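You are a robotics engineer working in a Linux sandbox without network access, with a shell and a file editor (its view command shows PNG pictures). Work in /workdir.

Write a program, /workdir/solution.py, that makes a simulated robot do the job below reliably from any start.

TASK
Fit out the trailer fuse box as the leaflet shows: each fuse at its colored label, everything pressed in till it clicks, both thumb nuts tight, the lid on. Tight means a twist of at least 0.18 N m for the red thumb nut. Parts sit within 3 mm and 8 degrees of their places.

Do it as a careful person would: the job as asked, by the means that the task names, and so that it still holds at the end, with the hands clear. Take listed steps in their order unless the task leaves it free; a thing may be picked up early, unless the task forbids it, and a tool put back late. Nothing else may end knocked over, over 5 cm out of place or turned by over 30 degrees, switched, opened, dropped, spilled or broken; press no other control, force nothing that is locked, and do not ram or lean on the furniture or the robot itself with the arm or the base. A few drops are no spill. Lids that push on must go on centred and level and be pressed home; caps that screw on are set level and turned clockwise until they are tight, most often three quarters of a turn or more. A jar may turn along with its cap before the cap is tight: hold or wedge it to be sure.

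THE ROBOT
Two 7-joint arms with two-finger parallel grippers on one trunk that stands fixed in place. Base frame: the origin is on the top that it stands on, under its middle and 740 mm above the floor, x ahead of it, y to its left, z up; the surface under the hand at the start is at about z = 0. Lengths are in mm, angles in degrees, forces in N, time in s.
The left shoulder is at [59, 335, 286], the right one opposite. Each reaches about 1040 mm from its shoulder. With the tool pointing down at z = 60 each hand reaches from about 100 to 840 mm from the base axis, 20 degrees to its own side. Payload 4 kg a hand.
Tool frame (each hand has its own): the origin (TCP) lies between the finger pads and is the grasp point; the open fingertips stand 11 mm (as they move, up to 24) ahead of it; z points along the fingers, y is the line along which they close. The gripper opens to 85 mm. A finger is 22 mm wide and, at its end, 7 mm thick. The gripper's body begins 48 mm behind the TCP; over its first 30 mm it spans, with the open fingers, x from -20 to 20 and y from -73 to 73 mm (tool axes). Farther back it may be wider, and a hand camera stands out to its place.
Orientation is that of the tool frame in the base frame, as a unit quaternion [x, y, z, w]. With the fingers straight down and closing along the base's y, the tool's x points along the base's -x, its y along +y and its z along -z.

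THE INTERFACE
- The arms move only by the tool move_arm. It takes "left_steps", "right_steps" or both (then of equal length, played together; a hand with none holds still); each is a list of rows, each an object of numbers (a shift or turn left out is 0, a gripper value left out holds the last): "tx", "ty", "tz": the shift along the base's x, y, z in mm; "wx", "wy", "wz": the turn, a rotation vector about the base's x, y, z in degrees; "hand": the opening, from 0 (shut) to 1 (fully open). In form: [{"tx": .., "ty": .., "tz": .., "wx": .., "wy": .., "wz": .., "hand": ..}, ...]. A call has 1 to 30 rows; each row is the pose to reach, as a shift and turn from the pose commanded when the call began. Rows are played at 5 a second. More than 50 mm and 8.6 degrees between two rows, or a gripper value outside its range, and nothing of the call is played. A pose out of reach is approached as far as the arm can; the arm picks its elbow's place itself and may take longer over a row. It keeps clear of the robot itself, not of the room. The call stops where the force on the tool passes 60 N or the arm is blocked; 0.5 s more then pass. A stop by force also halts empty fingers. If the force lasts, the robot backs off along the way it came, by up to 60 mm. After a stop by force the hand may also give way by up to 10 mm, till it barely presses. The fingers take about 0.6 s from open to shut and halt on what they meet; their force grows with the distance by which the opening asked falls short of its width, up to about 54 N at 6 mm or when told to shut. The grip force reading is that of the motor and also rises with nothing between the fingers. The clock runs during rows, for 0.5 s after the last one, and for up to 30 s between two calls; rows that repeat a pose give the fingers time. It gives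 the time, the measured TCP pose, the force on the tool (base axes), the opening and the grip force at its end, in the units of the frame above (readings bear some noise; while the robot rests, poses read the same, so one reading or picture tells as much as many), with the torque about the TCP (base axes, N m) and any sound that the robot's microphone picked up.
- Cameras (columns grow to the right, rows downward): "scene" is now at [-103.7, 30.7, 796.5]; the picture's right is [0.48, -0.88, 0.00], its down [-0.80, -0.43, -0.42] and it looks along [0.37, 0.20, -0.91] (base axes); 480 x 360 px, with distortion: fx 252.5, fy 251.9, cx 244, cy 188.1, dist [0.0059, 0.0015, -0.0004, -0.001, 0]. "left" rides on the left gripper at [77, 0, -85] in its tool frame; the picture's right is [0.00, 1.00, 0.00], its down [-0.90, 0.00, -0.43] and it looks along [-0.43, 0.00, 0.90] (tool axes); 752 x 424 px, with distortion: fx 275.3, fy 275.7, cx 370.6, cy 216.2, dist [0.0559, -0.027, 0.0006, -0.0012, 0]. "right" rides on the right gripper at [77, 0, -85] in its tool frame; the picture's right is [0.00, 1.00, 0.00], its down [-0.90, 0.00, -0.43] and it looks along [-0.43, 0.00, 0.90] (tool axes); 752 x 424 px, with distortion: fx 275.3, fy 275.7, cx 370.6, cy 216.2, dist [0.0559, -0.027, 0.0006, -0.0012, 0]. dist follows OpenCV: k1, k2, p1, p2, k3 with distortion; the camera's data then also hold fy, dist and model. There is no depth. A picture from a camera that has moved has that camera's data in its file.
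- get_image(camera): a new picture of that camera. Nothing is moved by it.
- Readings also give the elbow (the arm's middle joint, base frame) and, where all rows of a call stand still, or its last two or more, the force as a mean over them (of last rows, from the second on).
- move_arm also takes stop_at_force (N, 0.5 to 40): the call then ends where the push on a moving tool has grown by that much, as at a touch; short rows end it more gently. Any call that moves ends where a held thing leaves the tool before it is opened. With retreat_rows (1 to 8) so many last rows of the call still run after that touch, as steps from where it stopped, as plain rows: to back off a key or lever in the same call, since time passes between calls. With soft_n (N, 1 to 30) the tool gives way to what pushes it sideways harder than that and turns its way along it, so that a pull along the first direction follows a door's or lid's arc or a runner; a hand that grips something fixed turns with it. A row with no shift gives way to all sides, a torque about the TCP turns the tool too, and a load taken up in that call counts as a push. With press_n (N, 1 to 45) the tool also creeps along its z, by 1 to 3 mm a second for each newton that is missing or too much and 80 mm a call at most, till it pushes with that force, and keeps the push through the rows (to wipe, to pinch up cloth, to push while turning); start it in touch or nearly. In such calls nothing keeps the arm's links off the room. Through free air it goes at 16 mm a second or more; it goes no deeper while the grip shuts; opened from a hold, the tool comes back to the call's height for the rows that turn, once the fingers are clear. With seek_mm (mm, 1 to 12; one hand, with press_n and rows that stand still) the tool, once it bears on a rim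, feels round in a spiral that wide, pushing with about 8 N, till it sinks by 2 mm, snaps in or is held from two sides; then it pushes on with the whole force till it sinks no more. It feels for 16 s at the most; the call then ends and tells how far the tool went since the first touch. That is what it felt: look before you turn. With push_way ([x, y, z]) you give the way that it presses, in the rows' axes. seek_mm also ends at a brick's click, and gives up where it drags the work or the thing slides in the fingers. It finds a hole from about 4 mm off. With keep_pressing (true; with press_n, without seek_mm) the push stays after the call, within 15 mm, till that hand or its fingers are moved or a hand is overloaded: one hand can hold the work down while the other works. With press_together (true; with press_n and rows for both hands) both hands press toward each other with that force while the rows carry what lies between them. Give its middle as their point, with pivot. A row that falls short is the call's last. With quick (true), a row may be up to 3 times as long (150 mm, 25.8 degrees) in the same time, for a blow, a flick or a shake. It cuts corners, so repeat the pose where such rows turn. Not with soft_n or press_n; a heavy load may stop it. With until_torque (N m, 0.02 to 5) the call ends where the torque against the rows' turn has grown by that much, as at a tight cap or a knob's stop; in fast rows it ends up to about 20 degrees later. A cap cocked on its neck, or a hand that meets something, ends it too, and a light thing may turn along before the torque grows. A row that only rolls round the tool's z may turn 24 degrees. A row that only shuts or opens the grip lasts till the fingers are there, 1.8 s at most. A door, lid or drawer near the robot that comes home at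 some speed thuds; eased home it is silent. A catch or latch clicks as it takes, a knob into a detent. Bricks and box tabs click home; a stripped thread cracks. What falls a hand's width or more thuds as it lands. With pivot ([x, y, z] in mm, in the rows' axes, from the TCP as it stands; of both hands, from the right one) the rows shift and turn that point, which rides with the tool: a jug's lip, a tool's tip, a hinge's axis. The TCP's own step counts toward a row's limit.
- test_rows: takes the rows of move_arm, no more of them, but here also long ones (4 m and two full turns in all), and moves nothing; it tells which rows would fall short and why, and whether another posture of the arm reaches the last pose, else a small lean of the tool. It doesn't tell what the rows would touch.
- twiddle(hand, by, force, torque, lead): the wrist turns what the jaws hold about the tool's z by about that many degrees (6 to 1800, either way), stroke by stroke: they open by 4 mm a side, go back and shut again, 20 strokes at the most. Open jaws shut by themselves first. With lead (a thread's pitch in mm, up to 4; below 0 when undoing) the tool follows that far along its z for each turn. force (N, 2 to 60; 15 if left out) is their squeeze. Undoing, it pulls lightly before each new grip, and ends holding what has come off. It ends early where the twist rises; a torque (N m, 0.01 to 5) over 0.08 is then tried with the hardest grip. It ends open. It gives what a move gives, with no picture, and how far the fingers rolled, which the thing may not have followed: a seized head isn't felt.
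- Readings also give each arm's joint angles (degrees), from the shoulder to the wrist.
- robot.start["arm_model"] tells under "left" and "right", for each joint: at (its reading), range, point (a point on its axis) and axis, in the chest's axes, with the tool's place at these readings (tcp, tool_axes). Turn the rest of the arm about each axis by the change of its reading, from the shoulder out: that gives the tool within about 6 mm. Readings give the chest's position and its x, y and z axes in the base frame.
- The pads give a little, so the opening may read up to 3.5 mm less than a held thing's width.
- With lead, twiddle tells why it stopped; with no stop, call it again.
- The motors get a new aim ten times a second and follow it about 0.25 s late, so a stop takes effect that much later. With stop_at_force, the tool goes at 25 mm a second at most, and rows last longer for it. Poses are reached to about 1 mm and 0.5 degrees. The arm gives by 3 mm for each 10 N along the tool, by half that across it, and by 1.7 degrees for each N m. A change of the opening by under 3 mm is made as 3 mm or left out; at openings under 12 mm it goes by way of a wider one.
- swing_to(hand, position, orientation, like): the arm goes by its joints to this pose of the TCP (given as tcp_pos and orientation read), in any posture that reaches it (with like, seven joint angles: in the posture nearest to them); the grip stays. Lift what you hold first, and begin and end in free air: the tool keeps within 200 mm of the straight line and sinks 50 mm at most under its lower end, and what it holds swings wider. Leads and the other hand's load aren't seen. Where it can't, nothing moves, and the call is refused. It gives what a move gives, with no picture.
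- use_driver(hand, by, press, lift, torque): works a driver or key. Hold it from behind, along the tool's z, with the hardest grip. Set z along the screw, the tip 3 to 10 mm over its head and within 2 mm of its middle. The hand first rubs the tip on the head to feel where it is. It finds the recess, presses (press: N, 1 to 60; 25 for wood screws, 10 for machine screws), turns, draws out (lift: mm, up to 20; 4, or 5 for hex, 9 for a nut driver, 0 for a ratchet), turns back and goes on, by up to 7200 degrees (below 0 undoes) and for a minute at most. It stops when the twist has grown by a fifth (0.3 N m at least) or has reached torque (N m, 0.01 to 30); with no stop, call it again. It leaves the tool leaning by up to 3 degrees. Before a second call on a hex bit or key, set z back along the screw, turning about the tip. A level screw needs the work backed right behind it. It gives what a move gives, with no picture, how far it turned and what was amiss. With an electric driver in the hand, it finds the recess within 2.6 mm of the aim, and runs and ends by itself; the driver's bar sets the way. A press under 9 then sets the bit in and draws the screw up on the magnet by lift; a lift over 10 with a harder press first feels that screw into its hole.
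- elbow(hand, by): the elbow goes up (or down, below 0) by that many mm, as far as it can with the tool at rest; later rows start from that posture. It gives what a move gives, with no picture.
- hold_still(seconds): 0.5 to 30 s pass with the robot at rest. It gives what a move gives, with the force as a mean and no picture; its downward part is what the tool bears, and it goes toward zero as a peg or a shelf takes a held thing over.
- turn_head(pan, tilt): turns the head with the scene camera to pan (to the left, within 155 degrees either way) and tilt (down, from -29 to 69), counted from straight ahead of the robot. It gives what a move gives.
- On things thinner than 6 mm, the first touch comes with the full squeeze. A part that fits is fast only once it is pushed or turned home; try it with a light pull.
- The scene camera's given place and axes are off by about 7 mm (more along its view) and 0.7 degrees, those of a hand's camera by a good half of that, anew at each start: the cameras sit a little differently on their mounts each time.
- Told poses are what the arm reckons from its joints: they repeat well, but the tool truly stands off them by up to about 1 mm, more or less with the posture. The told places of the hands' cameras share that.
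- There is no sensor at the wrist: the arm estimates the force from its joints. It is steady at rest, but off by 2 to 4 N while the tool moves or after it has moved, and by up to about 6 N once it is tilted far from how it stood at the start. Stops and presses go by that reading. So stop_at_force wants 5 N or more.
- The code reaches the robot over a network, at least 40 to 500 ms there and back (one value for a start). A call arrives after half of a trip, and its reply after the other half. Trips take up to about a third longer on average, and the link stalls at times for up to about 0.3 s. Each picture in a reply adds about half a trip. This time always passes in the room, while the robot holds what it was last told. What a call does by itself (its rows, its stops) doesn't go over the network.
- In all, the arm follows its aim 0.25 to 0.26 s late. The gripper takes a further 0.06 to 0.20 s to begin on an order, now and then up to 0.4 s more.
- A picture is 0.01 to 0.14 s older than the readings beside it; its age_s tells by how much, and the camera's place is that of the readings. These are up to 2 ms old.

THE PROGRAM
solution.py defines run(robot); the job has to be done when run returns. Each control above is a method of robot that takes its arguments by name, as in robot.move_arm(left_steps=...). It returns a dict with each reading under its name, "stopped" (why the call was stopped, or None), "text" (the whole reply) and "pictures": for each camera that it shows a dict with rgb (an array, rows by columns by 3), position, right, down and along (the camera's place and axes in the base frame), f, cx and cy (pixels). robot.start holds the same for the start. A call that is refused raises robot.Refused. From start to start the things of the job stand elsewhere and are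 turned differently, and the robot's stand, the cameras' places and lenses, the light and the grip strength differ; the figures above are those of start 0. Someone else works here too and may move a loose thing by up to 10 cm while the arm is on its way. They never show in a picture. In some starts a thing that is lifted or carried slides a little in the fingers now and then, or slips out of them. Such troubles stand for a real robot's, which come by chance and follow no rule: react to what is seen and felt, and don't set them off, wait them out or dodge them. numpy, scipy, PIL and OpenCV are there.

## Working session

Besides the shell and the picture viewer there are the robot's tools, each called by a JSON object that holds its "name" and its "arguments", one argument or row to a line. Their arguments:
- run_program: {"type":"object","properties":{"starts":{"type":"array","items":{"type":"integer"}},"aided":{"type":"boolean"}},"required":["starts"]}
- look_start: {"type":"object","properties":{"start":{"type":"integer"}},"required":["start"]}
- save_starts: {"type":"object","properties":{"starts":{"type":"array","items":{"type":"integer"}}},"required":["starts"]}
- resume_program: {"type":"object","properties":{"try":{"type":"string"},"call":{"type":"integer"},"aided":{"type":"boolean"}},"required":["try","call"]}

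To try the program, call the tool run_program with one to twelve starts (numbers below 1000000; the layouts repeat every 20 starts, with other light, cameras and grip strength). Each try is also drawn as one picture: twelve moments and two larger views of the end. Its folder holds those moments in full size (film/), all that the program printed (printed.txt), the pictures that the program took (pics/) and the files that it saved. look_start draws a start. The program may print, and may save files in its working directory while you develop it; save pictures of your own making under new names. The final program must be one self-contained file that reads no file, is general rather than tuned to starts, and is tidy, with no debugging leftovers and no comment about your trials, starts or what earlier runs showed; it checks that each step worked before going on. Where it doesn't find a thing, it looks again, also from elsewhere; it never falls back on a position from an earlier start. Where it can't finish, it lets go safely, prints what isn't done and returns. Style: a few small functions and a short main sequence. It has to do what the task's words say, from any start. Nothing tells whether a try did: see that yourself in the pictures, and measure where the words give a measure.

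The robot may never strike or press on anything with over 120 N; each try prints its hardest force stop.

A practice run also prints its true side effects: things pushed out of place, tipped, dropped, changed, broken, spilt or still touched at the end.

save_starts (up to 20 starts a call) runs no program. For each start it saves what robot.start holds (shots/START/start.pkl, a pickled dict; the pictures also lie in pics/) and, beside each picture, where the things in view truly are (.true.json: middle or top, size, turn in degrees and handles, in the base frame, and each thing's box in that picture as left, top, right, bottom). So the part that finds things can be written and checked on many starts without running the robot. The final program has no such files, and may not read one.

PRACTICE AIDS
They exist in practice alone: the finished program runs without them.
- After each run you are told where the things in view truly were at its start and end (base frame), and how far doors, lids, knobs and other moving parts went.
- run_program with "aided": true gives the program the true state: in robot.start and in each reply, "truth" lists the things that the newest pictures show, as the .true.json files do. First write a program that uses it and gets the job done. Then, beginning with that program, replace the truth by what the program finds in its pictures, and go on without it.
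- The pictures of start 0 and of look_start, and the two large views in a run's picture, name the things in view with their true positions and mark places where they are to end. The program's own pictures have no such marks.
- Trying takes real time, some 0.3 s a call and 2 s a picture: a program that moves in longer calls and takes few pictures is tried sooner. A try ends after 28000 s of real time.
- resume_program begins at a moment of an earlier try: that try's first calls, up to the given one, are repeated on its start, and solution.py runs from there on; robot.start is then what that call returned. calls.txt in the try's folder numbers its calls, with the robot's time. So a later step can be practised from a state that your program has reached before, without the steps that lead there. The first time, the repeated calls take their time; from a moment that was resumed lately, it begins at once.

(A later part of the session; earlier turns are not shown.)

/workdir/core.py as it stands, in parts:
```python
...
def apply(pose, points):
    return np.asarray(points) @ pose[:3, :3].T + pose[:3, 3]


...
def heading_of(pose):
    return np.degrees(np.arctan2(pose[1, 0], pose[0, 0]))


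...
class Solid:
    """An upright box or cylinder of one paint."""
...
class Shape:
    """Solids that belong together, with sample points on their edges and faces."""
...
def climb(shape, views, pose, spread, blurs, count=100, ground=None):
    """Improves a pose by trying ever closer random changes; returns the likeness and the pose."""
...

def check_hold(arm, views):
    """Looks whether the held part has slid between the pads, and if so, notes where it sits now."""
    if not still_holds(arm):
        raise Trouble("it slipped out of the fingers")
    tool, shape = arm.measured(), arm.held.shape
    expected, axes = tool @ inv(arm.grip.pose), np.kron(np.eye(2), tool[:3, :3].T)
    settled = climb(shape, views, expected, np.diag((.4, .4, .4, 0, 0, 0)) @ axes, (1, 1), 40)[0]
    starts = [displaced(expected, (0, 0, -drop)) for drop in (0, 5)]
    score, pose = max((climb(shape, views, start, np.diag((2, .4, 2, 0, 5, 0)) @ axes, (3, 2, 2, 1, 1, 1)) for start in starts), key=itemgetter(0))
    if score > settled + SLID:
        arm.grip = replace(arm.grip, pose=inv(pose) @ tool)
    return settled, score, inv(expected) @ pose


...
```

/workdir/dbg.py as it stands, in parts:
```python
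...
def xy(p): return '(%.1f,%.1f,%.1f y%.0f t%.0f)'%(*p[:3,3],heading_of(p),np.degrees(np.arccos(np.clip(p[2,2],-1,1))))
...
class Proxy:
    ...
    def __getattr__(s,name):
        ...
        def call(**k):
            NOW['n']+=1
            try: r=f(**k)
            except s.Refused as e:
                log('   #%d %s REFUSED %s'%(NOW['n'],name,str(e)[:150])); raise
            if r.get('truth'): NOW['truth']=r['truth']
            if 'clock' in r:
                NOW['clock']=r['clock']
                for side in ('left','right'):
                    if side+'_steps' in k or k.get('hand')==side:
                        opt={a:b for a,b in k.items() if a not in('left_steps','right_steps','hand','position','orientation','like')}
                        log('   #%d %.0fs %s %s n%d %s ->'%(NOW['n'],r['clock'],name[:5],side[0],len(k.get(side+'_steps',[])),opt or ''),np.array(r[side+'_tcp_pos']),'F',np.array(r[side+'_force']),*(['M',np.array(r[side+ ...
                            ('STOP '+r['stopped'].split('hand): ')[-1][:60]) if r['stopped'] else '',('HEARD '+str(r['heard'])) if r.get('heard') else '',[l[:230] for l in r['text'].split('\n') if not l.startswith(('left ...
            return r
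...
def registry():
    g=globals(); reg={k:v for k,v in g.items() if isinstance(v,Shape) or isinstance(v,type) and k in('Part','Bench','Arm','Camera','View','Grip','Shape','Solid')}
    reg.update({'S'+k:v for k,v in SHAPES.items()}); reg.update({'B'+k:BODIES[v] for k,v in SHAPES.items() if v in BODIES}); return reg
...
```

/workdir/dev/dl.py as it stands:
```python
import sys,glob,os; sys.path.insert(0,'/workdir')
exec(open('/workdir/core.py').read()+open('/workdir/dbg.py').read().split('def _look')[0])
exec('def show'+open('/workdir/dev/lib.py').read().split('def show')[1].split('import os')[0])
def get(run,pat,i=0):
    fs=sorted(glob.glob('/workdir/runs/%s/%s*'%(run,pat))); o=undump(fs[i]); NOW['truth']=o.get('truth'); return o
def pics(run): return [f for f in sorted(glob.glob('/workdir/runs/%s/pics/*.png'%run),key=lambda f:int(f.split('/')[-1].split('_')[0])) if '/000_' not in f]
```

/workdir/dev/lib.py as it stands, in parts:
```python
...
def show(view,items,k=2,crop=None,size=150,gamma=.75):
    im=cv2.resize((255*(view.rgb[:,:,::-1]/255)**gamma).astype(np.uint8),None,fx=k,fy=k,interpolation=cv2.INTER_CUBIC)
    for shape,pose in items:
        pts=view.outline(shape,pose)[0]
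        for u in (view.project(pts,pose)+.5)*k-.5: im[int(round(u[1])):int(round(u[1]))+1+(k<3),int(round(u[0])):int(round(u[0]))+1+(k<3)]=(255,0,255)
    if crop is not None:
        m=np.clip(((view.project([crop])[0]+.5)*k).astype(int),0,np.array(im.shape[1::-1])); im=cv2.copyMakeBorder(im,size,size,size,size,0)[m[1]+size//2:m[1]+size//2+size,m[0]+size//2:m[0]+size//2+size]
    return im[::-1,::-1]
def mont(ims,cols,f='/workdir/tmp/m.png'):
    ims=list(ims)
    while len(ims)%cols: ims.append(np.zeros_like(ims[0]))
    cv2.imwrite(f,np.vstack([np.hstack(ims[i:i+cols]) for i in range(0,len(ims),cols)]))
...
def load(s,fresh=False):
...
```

{"name": "resume_program", "arguments": {
  "try": "015_start0",
  "call": 57,
  "aided": true
}}

```text
start 0: the program ran to its end; ended at 1681 s after 649 calls; force stops 1, the hardest at 63 N; side effects: none; picture: runs/018_start0/film.png
truly, at the start (base frame, mm): main fuse middle [207.0, -10.0, 29.0], turned 0.0 degrees; green blade fuse middle [260.0, -116.0, 27.0], turned -90.0 degrees; yellow blade fuse middle [305.0, -70.0, 27.0], turned -90.0 degrees; circuit breaker middle [305.0, -162.0, 32.0], turned -90.0 degrees; orange blade fuse middle [347.0, 69.0, 5.0], turned 92.0 degrees; blue blade fuse middle [410.0, -9.0, 5.0], turned 178.0 degrees; red blade fuse middle [260.0, -24.0, 27.0], turned -90.0 degrees; orange blade fuse middle [305.0, 22.0, 27.0], turned -90.0 degrees; yellow blade fuse middle [260.0, -70.0, 27.0], turned -90.0 degrees; green blade fuse middle [305.0, -116.0, 27.0], turned -90.0 degrees; circuit breaker middle [260.0, -162.0, 32.0], turned -90.0 degrees; plug-in relay middle [385.0, -240.0, 14.0], turned -127.0 degrees; turn signal flasher middle [423.0, -130.0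, 14.0], turned -4.0 degrees; plug-in relay middle [417.0, -69.0, 14.0], turned -15.0 degrees; plug-in relay middle [398.0, 166.0, 14.0], turned -31.0 degrees; red thumb nut middle [207.0, -100.0, 32.0], turned -90.0 degrees
truly, at the end (base frame, mm): main fuse middle [251.0, 121.0, 37.0], turned -90.0 degrees; green blade fuse middle [244.0, 350.0, 40.0], turned -90.0 degrees; yellow blade fuse middle [203.0, 270.0, 40.0], turned -90.0 degrees; circuit breaker middle [203.0, 190.0, 45.0], turned -90.0 degrees; orange blade fuse middle [203.0, 310.0, 40.0], turned 90.0 degrees; blue blade fuse middle [244.0, 190.0, 40.0], turned 90.0 degrees; red blade fuse middle [203.0, 350.0, 40.0], turned -90.0 degrees; orange blade fuse middle [244.0, 230.0, 40.0], turned -90.0 degrees; yellow blade fuse middle [244.0, 310.0, 40.0], turned -90.0 degrees; green blade fuse middle [203.0, 230.0, 40.0], turned -90.0 degrees; circuit breaker middle [244.0, 270.0, 45.0], turned -90.0 degrees; plug-in relay middle [296.0, 244.0, 43.0], turned -90.0 degrees; turn signal flasher middle [296.0, 296.0, 45.0], turned -90.0 degrees; plug-in relay middle [296.0, 348.0, 43.0], turned -90.0 degrees; plug-in relay middle [495.0, -60.0, 15.0], turned -141.0 degrees; red thumb nut middle [231.0, 142.0, 17.0], turned 126.0 degrees
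relay at (47, -78): it didn't click in
relay at (47, -78): it didn't click in
relay at (47, -78): it didn't click in
Not done: relay at (47, -78)
blue at (-6, -80): it didn't click in
thumb nut at (-31, -150): it isn't where it was
lid: the fingers didn't get hold of it
lid: the fingers didn't get hold of it
lid: it isn't where it was
Not done: lid
```

```bash
cd /workdir; grep "STEP\|END" runs/018_start0/log.txt | awk '{printf "%s:%s ", $2, $(NF-2)}'; echo; ./lg 018_start0 0 14 | grep "check_\|press_n\|HEARD\|STOP\|!\|STEP" | sed "s/'push_way': \[0, 0, -1\]//; s/rot \[[^]]*\]//; s/est \[[^]]*\]//; s/fit grip//; s/'press_n'/p/; s/'soft_n': 2,//; s/check_hold/ch/; s/move_//" | cut -c1-150
```

```text
0:171.3 1:257.2 2:331.1 3:426.8 4:693.9 5:745.5 6:780.2 7:814.4 8:844.9 9:1000.5 10:1033.7 11:1193.3 12:1225.7 13:1258.2 14:1289.4 15:1349.1 16:1434.1 17:1548.4 call:1681.2 
STEP 0 relay at (47, 78) call 57 clock 171.3 cpu 0
 < ch 0.30 0.30 [-0.2 -0.3 -0.5][-0.6 -0. -0. ] right hand over grip [-1.5 -15. 2.5]   y0 t45 | err [0. 0.4 0.1] true y-90.0 t45
 < ch 0.19 0.25 [-5.7 0.3 -3.7][-0. 13.1 -0. ] left  [0. 0. 35.3]   y0 t0 | err [0.1 -0.3 0.6] true y-90.0 t1
 #91 253s  l n25 {p: 45,  } -> [296.8 348.5 70.3] F [0.4 0. 45.3] M [-0.22, 0.1, 0.36] w 28.1 HEARD snap 
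STEP 1 flasher at (47, 26) call 94 clock 257.2 cpu 8
 < ch 0.27 0.30 [-0.7 -1.6 -0.7][-7.1 0. -0. ] right hand over grip [-1.5 -15.4 2.5]   y-0 t45 | err [-0. -0.3 -0.6] true y-90.0 t46
 < check_key [13.7 10.4 11.7 10.8]
 < ch 0.25 0.31 [-3.3 0.9 -4.9][0. -3.2 0. ] left  [0. 0. 38.4]   y0 t0 | err [0.1 -0.3 -0.4] true y-90.0 t1
 #124 327s  l n25 {p: 45,  } -> [296.8 295.9 72.7] F [-0.6 1. 45.7] M [-0.12, 0.23, 0.2] w 27.7 HEARD snap 
STEP 2 relay at (47, -26) call 127 clock 331.1 cpu 11
 < ch 0.34 0.35 [-0.7 0.2 -0.9][-1.6 0. 0. ] right hand over grip [-1.5 -15.6 2.5]   y-0 t45 | err [-0.2 0.3 -0.1] true y-90.0 t45
 < ch 0.17 0.20 [-1.6 0.3 -3.3][0. -1.6 0. ] left  [0. 0. 35.3]   y0 t0 | err [-0.4 -0.1 -0.7] true y-90.0 t1
 #164 423s  l n25 {p: 45,  } -> [296.9 244.3 70.1] F [-0.1 0.5 41. ] M [0.01, -0.17, 0.09] w 28.1 HEARD snap 
STEP 3 relay at (47, -78) call 167 clock 426.8 cpu 16
 < ch 0.33 0.34 [0. 0.7 -1. ][-1.9 0. -0. ] right hand over grip [-1.5 -15. 2.3]   y0 t45 | err [0. 0.3 0.1] true y-90.0 t45
 < ch 0.13 0.22 [-6.1 0.4 -5.1][-0. 9.6 0. ] left  [-0.7 -0.4 40.9]   y-0 t10 | err [-5.7 0.2 -4.7] true y-90.0 t1
 #204 511s  l n25 {p: 45,  } -> [294.5 193. 80.1] F [-6.2 5.9 44.3] M [0.02, -0.1, 0.08] w 28.1 
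 #207 515s  l n2 -> [290.4 192.7 74. ] F [1.3 0.6 1. ] w 28.1 STOP the force on the tool passed its limit at 63 N (the readings 
 < ch 0.48 0.49 [0.2 0.1 -1. ][0. -1.8 0. ] left hand over grip [-15.4 -0. 0. ]   y-90 t45 | err [0.1 0.2 0.5] true y180.0 t45
 < ch 0.05 0.14 [5.6 -0.1 3.4][0. -14.2 0. ] right  [2.4 0.1 32.3]   y0 t14 | err [3.9 0.1 3.1] true y-90.0 t0
 #264 652s  r n25 {p: 45,  } -> [298.9 193. 80.5] F [1.3 -1.1 42.9] M [0.27, -0.04, 0.03] w 28.1 ['stops so far: 1, the hardest at 63 N']
 < ch 0.12 0.23 [-5.4 0.2 -1.6][-0. 9. 0.] right  [2.4 -0.1 34.7]   y0 t9 | err [0.8 0.7 -0.2] true y-90.0 t15
 #276 677s  r n2 {p: 12, 'seek_mm': 4, } -> [302.4 194.2 75.4] F [1.6 -0.8 1.6] w 28.1 STOP it sank and bears again, or is held from two sides; the co
 #279 685s  r n25 {p: 45,  } -> [301.5 193.1 74.2] F [0. -3. 46.4] M [-0.08, 0.09, 0.08] w 28.1 ['stops so far: 1, the hardest at 63 N']
STEP 4 green at (-6, 80) call 287 clock 693.9 cpu 39
 < ch 0.19 0.21 [-0.8 -0.8 -1.3][-1.6 -0. -0. ] right  [0. 0. 32.4]   y0 t0 | err [0.1 0.2 0.2] true y-90.0 t0
 #307 741s  r n25 {p: 45,  } -> [244.4 349.1 67.4] F [0.5 0.2 1.4] w 9.0 STOP the arm was blocked; the commanded pose is now the measured HEARD
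STEP 5 yellow at (-6, 40) call 311 clock 745.5 cpu 43
 < ch 0.31 0.32 [-0.4 -1. -1.5][0.9 -0. 0. ] right  [-0. 0.1 32.1]   y-0 t0 | err [-0.4 -0.1 -0.2] true y-90.0 t0
 #324 776s  r n25 {p: 45,  } -> [243.6 310.6 66.6] F [0.7 -2.1 44.8] M [-0.14, -0.05, 0.15] w 9.0 HEARD snap ['stops so far: 2, the hardest at 
STEP 6 breaker at (-6, 0) call 327 clock 780.2 cpu 45
 < ch 0.24 0.26 [-0.4 -1.2 0.2][-0.8 -0. 0. ] right  [-0. -0.3 36.7]   y0 t0 | err [-0.5 1.2 0.1] true y-90.0 t0
 #340 811s  r n25 {p: 45,  } -> [243.7 271.2 71.7] F [2.4 -1. 44.7] M [-0.22, 0.22, 0.1] w 9.0 HEARD snap ['stops so far: 2, the hardest at 63 
STEP 7 orange at (-6, -40) call 343 clock 814.4 cpu 48
 < ch 0.19 0.27 [-0.1 -2.2 -4.3][1.7 0. 0. ] right  [0.1 3.5 36.4]   y-0 t2 | err [0.2 -2.3 -4.5] true y-90.0 t0
 #356 841s  r n25 {p: 45,  } -> [245.7 231.1 67. ] F [-1.2 -1.9 44.3] M [0.03, -0.17, 0.09] w 9.0 HEARD snap ['stops so far: 2, the hardest at 
STEP 8 blue at (-6, -80) call 359 clock 844.9 cpu 50
 < ch 0.43 0.52 [0.6 0.3 -1.3][0. -2.7 0. ] left hand over grip [-19.6 -0.3 5.1]   y-90 t42 | err [0.1 0.8 -1.5] true y0.0 t45
 < ch 0.05 0.02 [-0.7 -5. -2.2][-17.8 -0. 0. ] right  [0. 0. 32.]   y-0 t0 | err [0.1 -0.2 -0.8] true y90.0 t1
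 #408 963s  r n25 {p: 45,  } -> [243.7 190.8 69.4] F [0.4 -4. 44.1] M [0.18, -0.11, 0.2] w 9.0 ['stops so far: 2, the hardest at 63 N']
 < ch 0.04 -0.07 [-1. -13.6 -1.5][-73.3 0. -0. ] right  [0. 0. 32.]   y0 t0 | err [-0.1 -0.1 -1.1] true y90.0 t1
 #420 989s  r n2 {p: 12, 'seek_mm': 4, } -> [243. 190.6 69.5] F [2.4 0.3 -0.2] w 9.0 STOP it sank and bears again, or is held from two sides; the comm
 #423 997s  r n25 {p: 45,  } -> [242.1 190.2 66.1] F [1.9 0.3 45.3] M [-0.5, 0.31, 0.18] w 9.0 HEARD snap ['stops so far: 2, the hardest at 63 
STEP 9 red at (-47, 80) call 426 clock 1000.5 cpu 57
 < ch 0.40 0.40 [-0.8 -1.1 -2.1][-0.7 0. 0. ] right  [-0. 0.3 32.4]   y0 t0 | err [0.6 -0.2 -0.3] true y-90.0 t0
 #439 1029s  r n25 {p: 45,  } -> [202.9 349.8 67.3] F [0.8 0. 1.5] w 9.0 STOP the arm was blocked; the commanded pose is now the measured HEARD
STEP 10 orange at (-47, 40) call 443 clock 1033.7 cpu 59
 < ch 0.44 0.52 [0.5 0.2 -1.6][-0. -2.6 0. ] left hand over grip [-19.8 -0.2 4.6]   y-90 t42 | err [0.1 0.4 -1.1] true y0.0 t45
 < ch 0.22 0.28 [-0.1 -1.8 -1.1][0.4 0. -0. ] right  [0.1 2. 33.1]   y0 t0 | err [-0.3 -1.8 -2.7] true y90.0 t1
 #501 1190s  r n25 {p: 45,  } -> [202.4 309.3 66.3] F [1. -1.8 45.8] M [-0.16, 0.17, -0.06] w 9.4 HEARD snap ['stops so far: 3, the hardest at 
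STEP 11 yellow at (-47, 0) call 504 clock 1193.3 cpu 68
 < ch 0.30 0.31 [-0.4 -0.6 -1.2][1. -0. 0.] right  [-0. -0.1 31.9]   y0 t0 | err [0.2 0.7 -0.2] true y-90.0 t0
 #517 1222s  r n25 {p: 45,  } -> [202.4 269.6 67. ] F [0.8 0.2 44.1] M [-0.27, 0.18, 0.01] w 9.0 HEARD snap ['stops so far: 3, the hardest at 6
STEP 12 green at (-47, -40) call 520 clock 1225.7 cpu 70
 < ch 0.14 0.12 [-0.5 -2.8 1.1][-20.4 0. -0. ] right  [0. -0.1 32.4]   y-0 t0 | err [-0. -0.2 -0.2] true y-90.0 t0
 #533 1253s  r n25 {p: 45,  } -> [202. 229.6 69.7] F [1.6 -3. 42.6] M [0.15, 0.21, 0.31] w 9.0 ['stops so far: 3, the hardest at 63 N']
 #534 1254s  r n2 -> [202.1 230.3 67.3] F [0.6 0.4 42.6] M [-0.47, 0.17, 0.18] w 9.0 HEARD snap 
STEP 13 breaker at (-47, -80) call 537 clock 1258.2 cpu 72
 < ch 0.22 0.24 [-0.6 -1.8 -3.3][-0.3 0. -0. ] right  [0. 0. 36.5]   y-0 t0 | err [0.5 0. 0.4] true y-90.0 t0
 #550 1286s  r n25 {p: 45,  } -> [203.1 190. 71.4] F [0.7 -1.4 44.8] M [-0.05, -0.03, 0.13] w 9.0 HEARD snap ['stops so far: 3, the hardest at 
STEP 14 main fuse call 553 clock 1289.4 cpu 74
 < ch 0.43 0.45 [0.1 -1.1 0.6][1.8 0. 0. ] right  [0. -0.3 24.6]   y-90 t0 | err [0.7 0.6 -0.7] true y-90.0 t0
 #575 1346s  r n12 {p: 10,  } -> [249.5 121. 54.9] F [-1. -0.3 11. ] M [-0.23, -0.11, 0.16] w 21.8 ['stops so far: 3, the hardest at 63 N']
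```

```bash
cd /workdir && sed -n '/#408 /,/#414 /p;/#418 /,/#423 /p' runs/018_start0/log.txt | sed 's/  */ /g' | cut -c1-140; ./lg 018_start0 15 17 | grep -v "swing\|n1 ->" | sed "s/'push_way': \[0, 0, -1\]//; s/rot \[[^]]*\]//; s/'stops so far[^']*'//; s/'by'.*0.25}//" | cut -c1-170
```

```text
 #408 963s move_ r n25 {'press_n': 45, 'soft_n': 2, 'push_way': [0, 0, -1]} -> [243.7 190.8 69.4] F [ 0.4 -4. 44.1] M [0.18, -0.11, 0.2] w 9
 #409 964s move_ r n2 -> [243.8 190.7 69.4] F [-0.1 -5.9 47.4] M [0.39, -0.06, 0.23] w 9.0 
 #410 965s move_ r n2 -> [243.8 190.7 69.3] F [-0.5 -7.6 51.5] M [0.25, -0.04, 0.21] w 9.0 
 #411 967s move_ r n2 -> [243.8 190.6 69.2] F [-1.1 -9.2 55.3] M [0.22, -0.06, 0.18] w 9.0 
 #412 968s swing r n0 -> [243.9 190.5 69.2] F [ 0.2 -1.6 2.7] w 9.0 
 < push 
 > recover 
 #413 969s swing l n0 -> [289.8 600. 330.1] F [0.2 1.6 0.9] w 85.0 
 #414 970s swing r n0 -> [243.9 190.6 69.2] F [ 0.8 -1.1 2.4] w 9.0 
 #418 look right
 < check_hold 0.04 -0.07 [ -1. -13.6 -1.5][-73.3 0. -0. ] right fit grip [ 0. 0. 32.] rot [127.3 127.3 0. ] est [243.9 189.9 69.9] y0 t0 | e
 #419 976s move_ r n2 -> [243.8 190.4 86.7] F [ 0.4 -1. 1.6] w 9.0 
 > feel_in 
 #420 989s move_ r n2 {'press_n': 12, 'seek_mm': 4, 'push_way': [0, 0, -1]} -> [243. 190.6 69.5] F [ 2.4 0.3 -0.2] w 9.0 STOP it sank and be
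 #421 990s swing r n0 -> [243. 190.6 69.5] F [ 2.2 0.2 -0.7] w 9.0 
 #422 991s swing r n0 -> [243. 190.6 69.5] F [ 2.2 0.4 -1.1] w 9.0 
 < feel_in 
 > push 
 #423 997s move_ r n25 {'press_n': 45, 'soft_n': 2, 'push_way': [0, 0, -1]} -> [242.1 190.2 66.1] F [ 1.9 0.3 45.3] M [-0.5, 0.31, 0.18] w 9
STEP 15 thumb nut at (31, -150) call 578 clock 1349.1 cpu 77
 < measure ('nut', True, 'est [206.4 -159.8 31.6] y85 t0 | err [-0.6 0.2 -0.4] true y-90.0 t0')
 < measure ('nut', True, 'est [206.4 -99.8 31.6] y61 t0 | err [-0.6 0.2 -0.4] true y-90.0 t0')
 < plan_pick ('left', 'fit', 43, '(206.4,-159.8,50.4 y-140 t180)')
 #592 1391s move_ l n4 -> [206.6 -159.7 100.2] F [0.4 -0.8 0.1] w 43.3 
 #594 1393s move_ l n2 -> [205.6 -160.1 100.5] F [0.6 -0.4 -0.3] w 43.3 
 #595 1396s move_ l n3 {'stop_at_force': 12} -> [206.3 -160.2 50.6] F [1. -0.2 -1.5] w 43.3 
 #596 1397s move_ l n2 -> [206.3 -160. 50.5] F [0.7 0. -1.4] w 26.9 
 #597 1398s move_ l n2 -> [206.2 -159.7 99.9] F [0.4 0.1 -1.1] w 26.9 
 < pick left fit grip [0.2 -0.2 28.5]  est [206. -159.9 81. ] y86 t0 | err [-1. 0.1 -0. ] true y-90.0 t0
 #600 1403s move_ l n2 -> [280.6 120.6 82.2] F [2. -0.2 -2. ] w 26.9 
 < check_hold 0.33 0.40 [5.1 -4.9 -8. ][1.3 1.3 -0. ] left fit grip [-5.7 5.5 36.2]  est [285.5 125.8 55.3] y90 t2 | err [4.5 4.8 -8.7] true y-86.0 t0
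 #602 1405s move_ l n2 -> [275.2 114.8 80.7] F [1.4 -0.3 -1.1] w 26.9 
 > push 
 #603 1408s move_ l n10 {'press_n': 8, 'soft_n': 2, } -> [275.1 114.9 69.2] F [0.7 1. 9.3] M [0.07, 0.27, 0.2] w 26.9 []
 < push 
 #605 1430s twidd l n0 { -> [275. 115.3 67.7] F [0.5 0.1 -0.7] M [-0.19, 0.09, 0.12] w 0.0 STOP the grip shut on nothing ['stops so far: 3, the hardes
 #607 1433s move_ l n2 -> [274.9 115.3 67.6] F [0.5 0. -0.7] w 10.1 
 #608 1434s move_ l n2 -> [273.2 113.5 118.4] F [2. 0.2 0.2] w 10.1 
STEP 16 thumb nut at (-31, -150) call 608 clock 1434.1 cpu 80
 < plan_pick ('left', 'fit', 43, '(206.4,-99.8,50.4 y-164 t180)')
 #610 1440s move_ l n2 -> [206.5 -99.9 100.4] F [0.6 0.3 1.4] w 42.9 
 ! pick it isn't where it was
 > recover 
 #613 1443s move_ l n2 -> [206.5 -99.9 100.3] F [0.7 0.3 1.7] w 51.9 
 #614 1444s move_ l n2 -> [206.6 -100.1 150.6] F [-0.8 0.6 0.2] w 51.9 
 < recover 
 #616 1448s move_ l n4 -> [165.6 -100.1 111.6] F [0.4 -0.5 -0.6] w 84.6 
 < measure ('nut', False, 'est [206.4 -99.8 31.6] y61 t0 | err [-56.6 67.2 -0.4] true y-94.0 t0')
 < measure ('nut', True, 'est [262.3 -166.7 31.6] y102 t0 | err [-0.7 0.3 -0.4] true y-94.0 t0')
 < plan_pick ('left', 'fit', 43, '(262.3,-166.7,50.4 y-168 t180)')
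 #634 1494s move_ l n2 -> [262.1 -166.4 100.3] F [0.4 0.2 1.2] w 43.7 
 #636 1496s move_ l n2 -> [261.7 -167.3 100.3] F [2. 0.9 0.7] w 43.7 
 #637 1499s move_ l n3 {'stop_at_force': 12} -> [261.5 -166.3 49.9] F [1. -0.2 1.3] w 43.7 
 #638 1500s move_ l n2 -> [261.9 -166.9 50.6] F [1.2 -0.6 1.3] w 26.1 
 #639 1501s move_ l n2 -> [262.1 -167.3 100.9] F [-0.4 1.1 0.2] w 26.1 
 < pick left fit grip [-0. -0.1 28.6]  est [261.9 -167.3 81.9] y100 t0 | err [-0.1 -0.3 -0.1] true y-94.0 t0
 #642 1514s move_ l n2 -> [218.2 120.7 82.9] F [1. 1.2 0.5] w 26.1 
 < check_hold 0.28 0.37 [-0.7 -7.7 -6.6][-6. 0. -0.] left fit grip [0.7 3.8 35.7]  est [213. 116.5 57.3] y-45 t6 | err [-5. -3.5 -6.7] true y120.0 t0
 #644 1516s move_ l n2 -> [222. 122.9 79.4] F [1.8 1.7 0.4] w 26.1 
 > push 
 #645 1519s move_ l n10 {'press_n': 8, 'soft_n': 2, } -> [222.1 122.7 70.3] F [1.2 1.8 7.5] M [-0.3, 0.31, 0.16] w 26.1 []
 < push 
 #647 1545s twidd l n0 { -> [222.2 122.1 67.4] F [0.7 0.2 0.9] M [-0.02, 0.14, 0.12] w 0.0 STOP the grip shut on nothing ['stops so far: 3, the hardes
 #649 1547s move_ l n2 -> [222.2 122.1 67.4] F [0.9 0.2 0.9] w 10.1 
 #650 1548s move_ l n2 -> [219.4 118. 117.5] F [1.4 0.5 -1.1] w 10.1 
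STEP 17 lid call 650 clock 1548.4 cpu 87
 < measure ('lid', True, 'est [198.3 655.7 37.5] y134 t0 | err [-0.7 0.7 -1.5] true y-136.0 t0')
 < plan_pick ('left', 'fit', 25, '(202.6,660.0,85.6 y44 t165)')
 #663 1583s move_ l n2 -> [214.1 667.5 133.7] F [0.5 1.9 1.3] w 25.0 
 #664 1586s move_ l n3 {'stop_at_force': 12} -> [204.4 658.2 84.9] F [0.9 0. -0.6] w 25.0 
 #665 1588s move_ l n2 -> [204.5 658.1 86.2] F [0.9 -1.5 -0.4] w 14.0 
 ! pick the fingers didn't get hold of it
 > recover 
 #667 1590s move_ l n2 -> [204.6 658.3 86. ] F [1.9 0.1 -0.8] w 23.0 
 #668 1592s move_ l n2 -> [214.2 666.9 135. ] F [1. -1.5 0.1] w 23.0 
 < recover 
 < measure ('lid', True, 'est [199.4 654.9 37.5] y133 t0 | err [-0.6 0.9 -1.5] true y-137.0 t0')
 < plan_pick ('left', 'fit', 25, '(203.8,659.1,85.6 y43 t165)')
 #682 1628s move_ l n2 -> [214.7 666.3 133.8] F [0.3 1.1 0.3] w 25.7 
 #683 1631s move_ l n3 {'stop_at_force': 12} -> [205.4 656.8 85.5] F [0. 1.7 0. ] w 25.7 
 #684 1633s move_ l n2 -> [205.3 657.1 85.8] F [0. 1.9 0.4] w 14.0 
 ! pick the fingers didn't get hold of it
 > recover 
 #686 1635s move_ l n2 -> [205.2 657.2 85.7] F [0.3 1.6 0.2] w 23.0 
 #687 1636s move_ l n2 -> [214.7 665.7 133.9] F [0.8 0.9 0.9] w 23.0 
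 < recover 
 < measure ('lid', True, 'est [200.3 654.1 37.5] y133 t0 | err [-0.7 1.1 -1.5] true y-137.0 t0')
 < plan_pick ('left', 'fit', 25, '(204.8,658.3,85.6 y43 t165)')
 ! pick it isn't where it was
 > recover 
 #702 1674s move_ l n2 -> [213.7 667.1 134.1] F [2.2 0.3 1.6] w 48.8 
 #703 1676s move_ l n2 -> [223.6 676.3 182.6] F [-0.1 0.9 -0.3] w 48.8 
 < recover 
NOT DONE
END call 706 clock 1681.2 cpu 90
```

```bash
cd /workdir; cd dev && cat > t28.py <<'E'
from dl import *
seen={}
for f in sorted(glob.glob('/workdir/runs/018_start0/a_*measure*')):
    import pickle as pk
    class U(pk.Unpickler):
        def persistent_load(s,k): return registry().get(k) if isinstance(k,str) else None
    for t in U(open(f,'rb')).load()['truth']: seen[t['name']]=t
for k,t in seen.items():
    if 'blade' not in k: print(t)
o=get('018_start0','a_*measure*',-1); b,part,views=o['args']
L=Shape(2.5, Solid("glass", 0, 0, 0, 58, 157, 223), Solid("dark", 0, 0, 58, 78, 14, 60.5))
s,p=climb(part.shape, views, part.pose, (8, 8, 0, 0, 0, 4), (4, 4, 3, 3, 2, 2, 1, 1)); print(s,xy(p),heading_of(p))
s,p=climb(L, views, part.pose, (8, 8, 0, 0, 0, 4), (4, 4, 3, 3, 2, 2, 1, 1)); print(s,xy(p),heading_of(p))
mont([show(v,[(L,p)],4,crop=apply(p,(0,0,68)),size=400) for v in views],3)
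E
python t28.py
```

```text
{'name': 'main fuse', 'centre': [251.0, 121.0, 37.0], 'size': [22.0, 82.0, 13.0], 'yaw': -90.0, 'tilt': 0, 'foot_top_z': [30.0, 43.0]}
{'name': 'circuit breaker', 'centre': [244.0, 270.0, 45.0], 'size': [29.0, 9.0, 43.0], 'yaw': -90.0, 'tilt': 0, 'foot_top_z': [23.0, 66.0]}
{'name': 'plug-in relay', 'centre': [495.0, -60.0, 15.0], 'size': [28.0, 31.0, 39.0], 'yaw': -141.0, 'tilt': 90, 'foot_top_z': [0.0, 31.0]}
{'name': 'turn signal flasher', 'centre': [296.0, 296.0, 45.0], 'size': [28.0, 31.0, 43.0], 'yaw': -90.0, 'tilt': 0, 'foot_top_z': [23.0, 66.0]}
{'name': 'red thumb nut', 'centre': [231.0, 91.0, 14.0], 'size': [27.0, 27.0, 19.0], 'yaw': 41.0, 'tilt': 180, 'foot_top_z': [4.0, 23.0]}
{'name': 'fuse box lid', 'centre': [201.0, 653.0, 39.0], 'size': [223.0, 155.0, 77.0], 'yaw': -137.0, 'tilt': 0, 'foot_top_z': [0.0, 77.0]}
{'name': 'leaflet', 'centre': [529.0, 250.0, 133.0], 'size': [420.0, 193.0, 265.0], 'yaw': -90.0, 'tilt': 0, 'foot_top_z': [0.0, 265.0]}
{'name': 'fuse rack', 'centre': [284.0, -70.0, 11.0], 'size': [240.0, 220.0, 22.0], 'yaw': -90.0, 'tilt': 0, 'foot_top_z': [0.0, 22.0]}
0.23383844953846974 (200.3,654.1,0.0 y133 t0) 133.12740469510968
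0.24393816493565346 (200.2,654.1,0.0 y133 t0) 133.1140442319998
```

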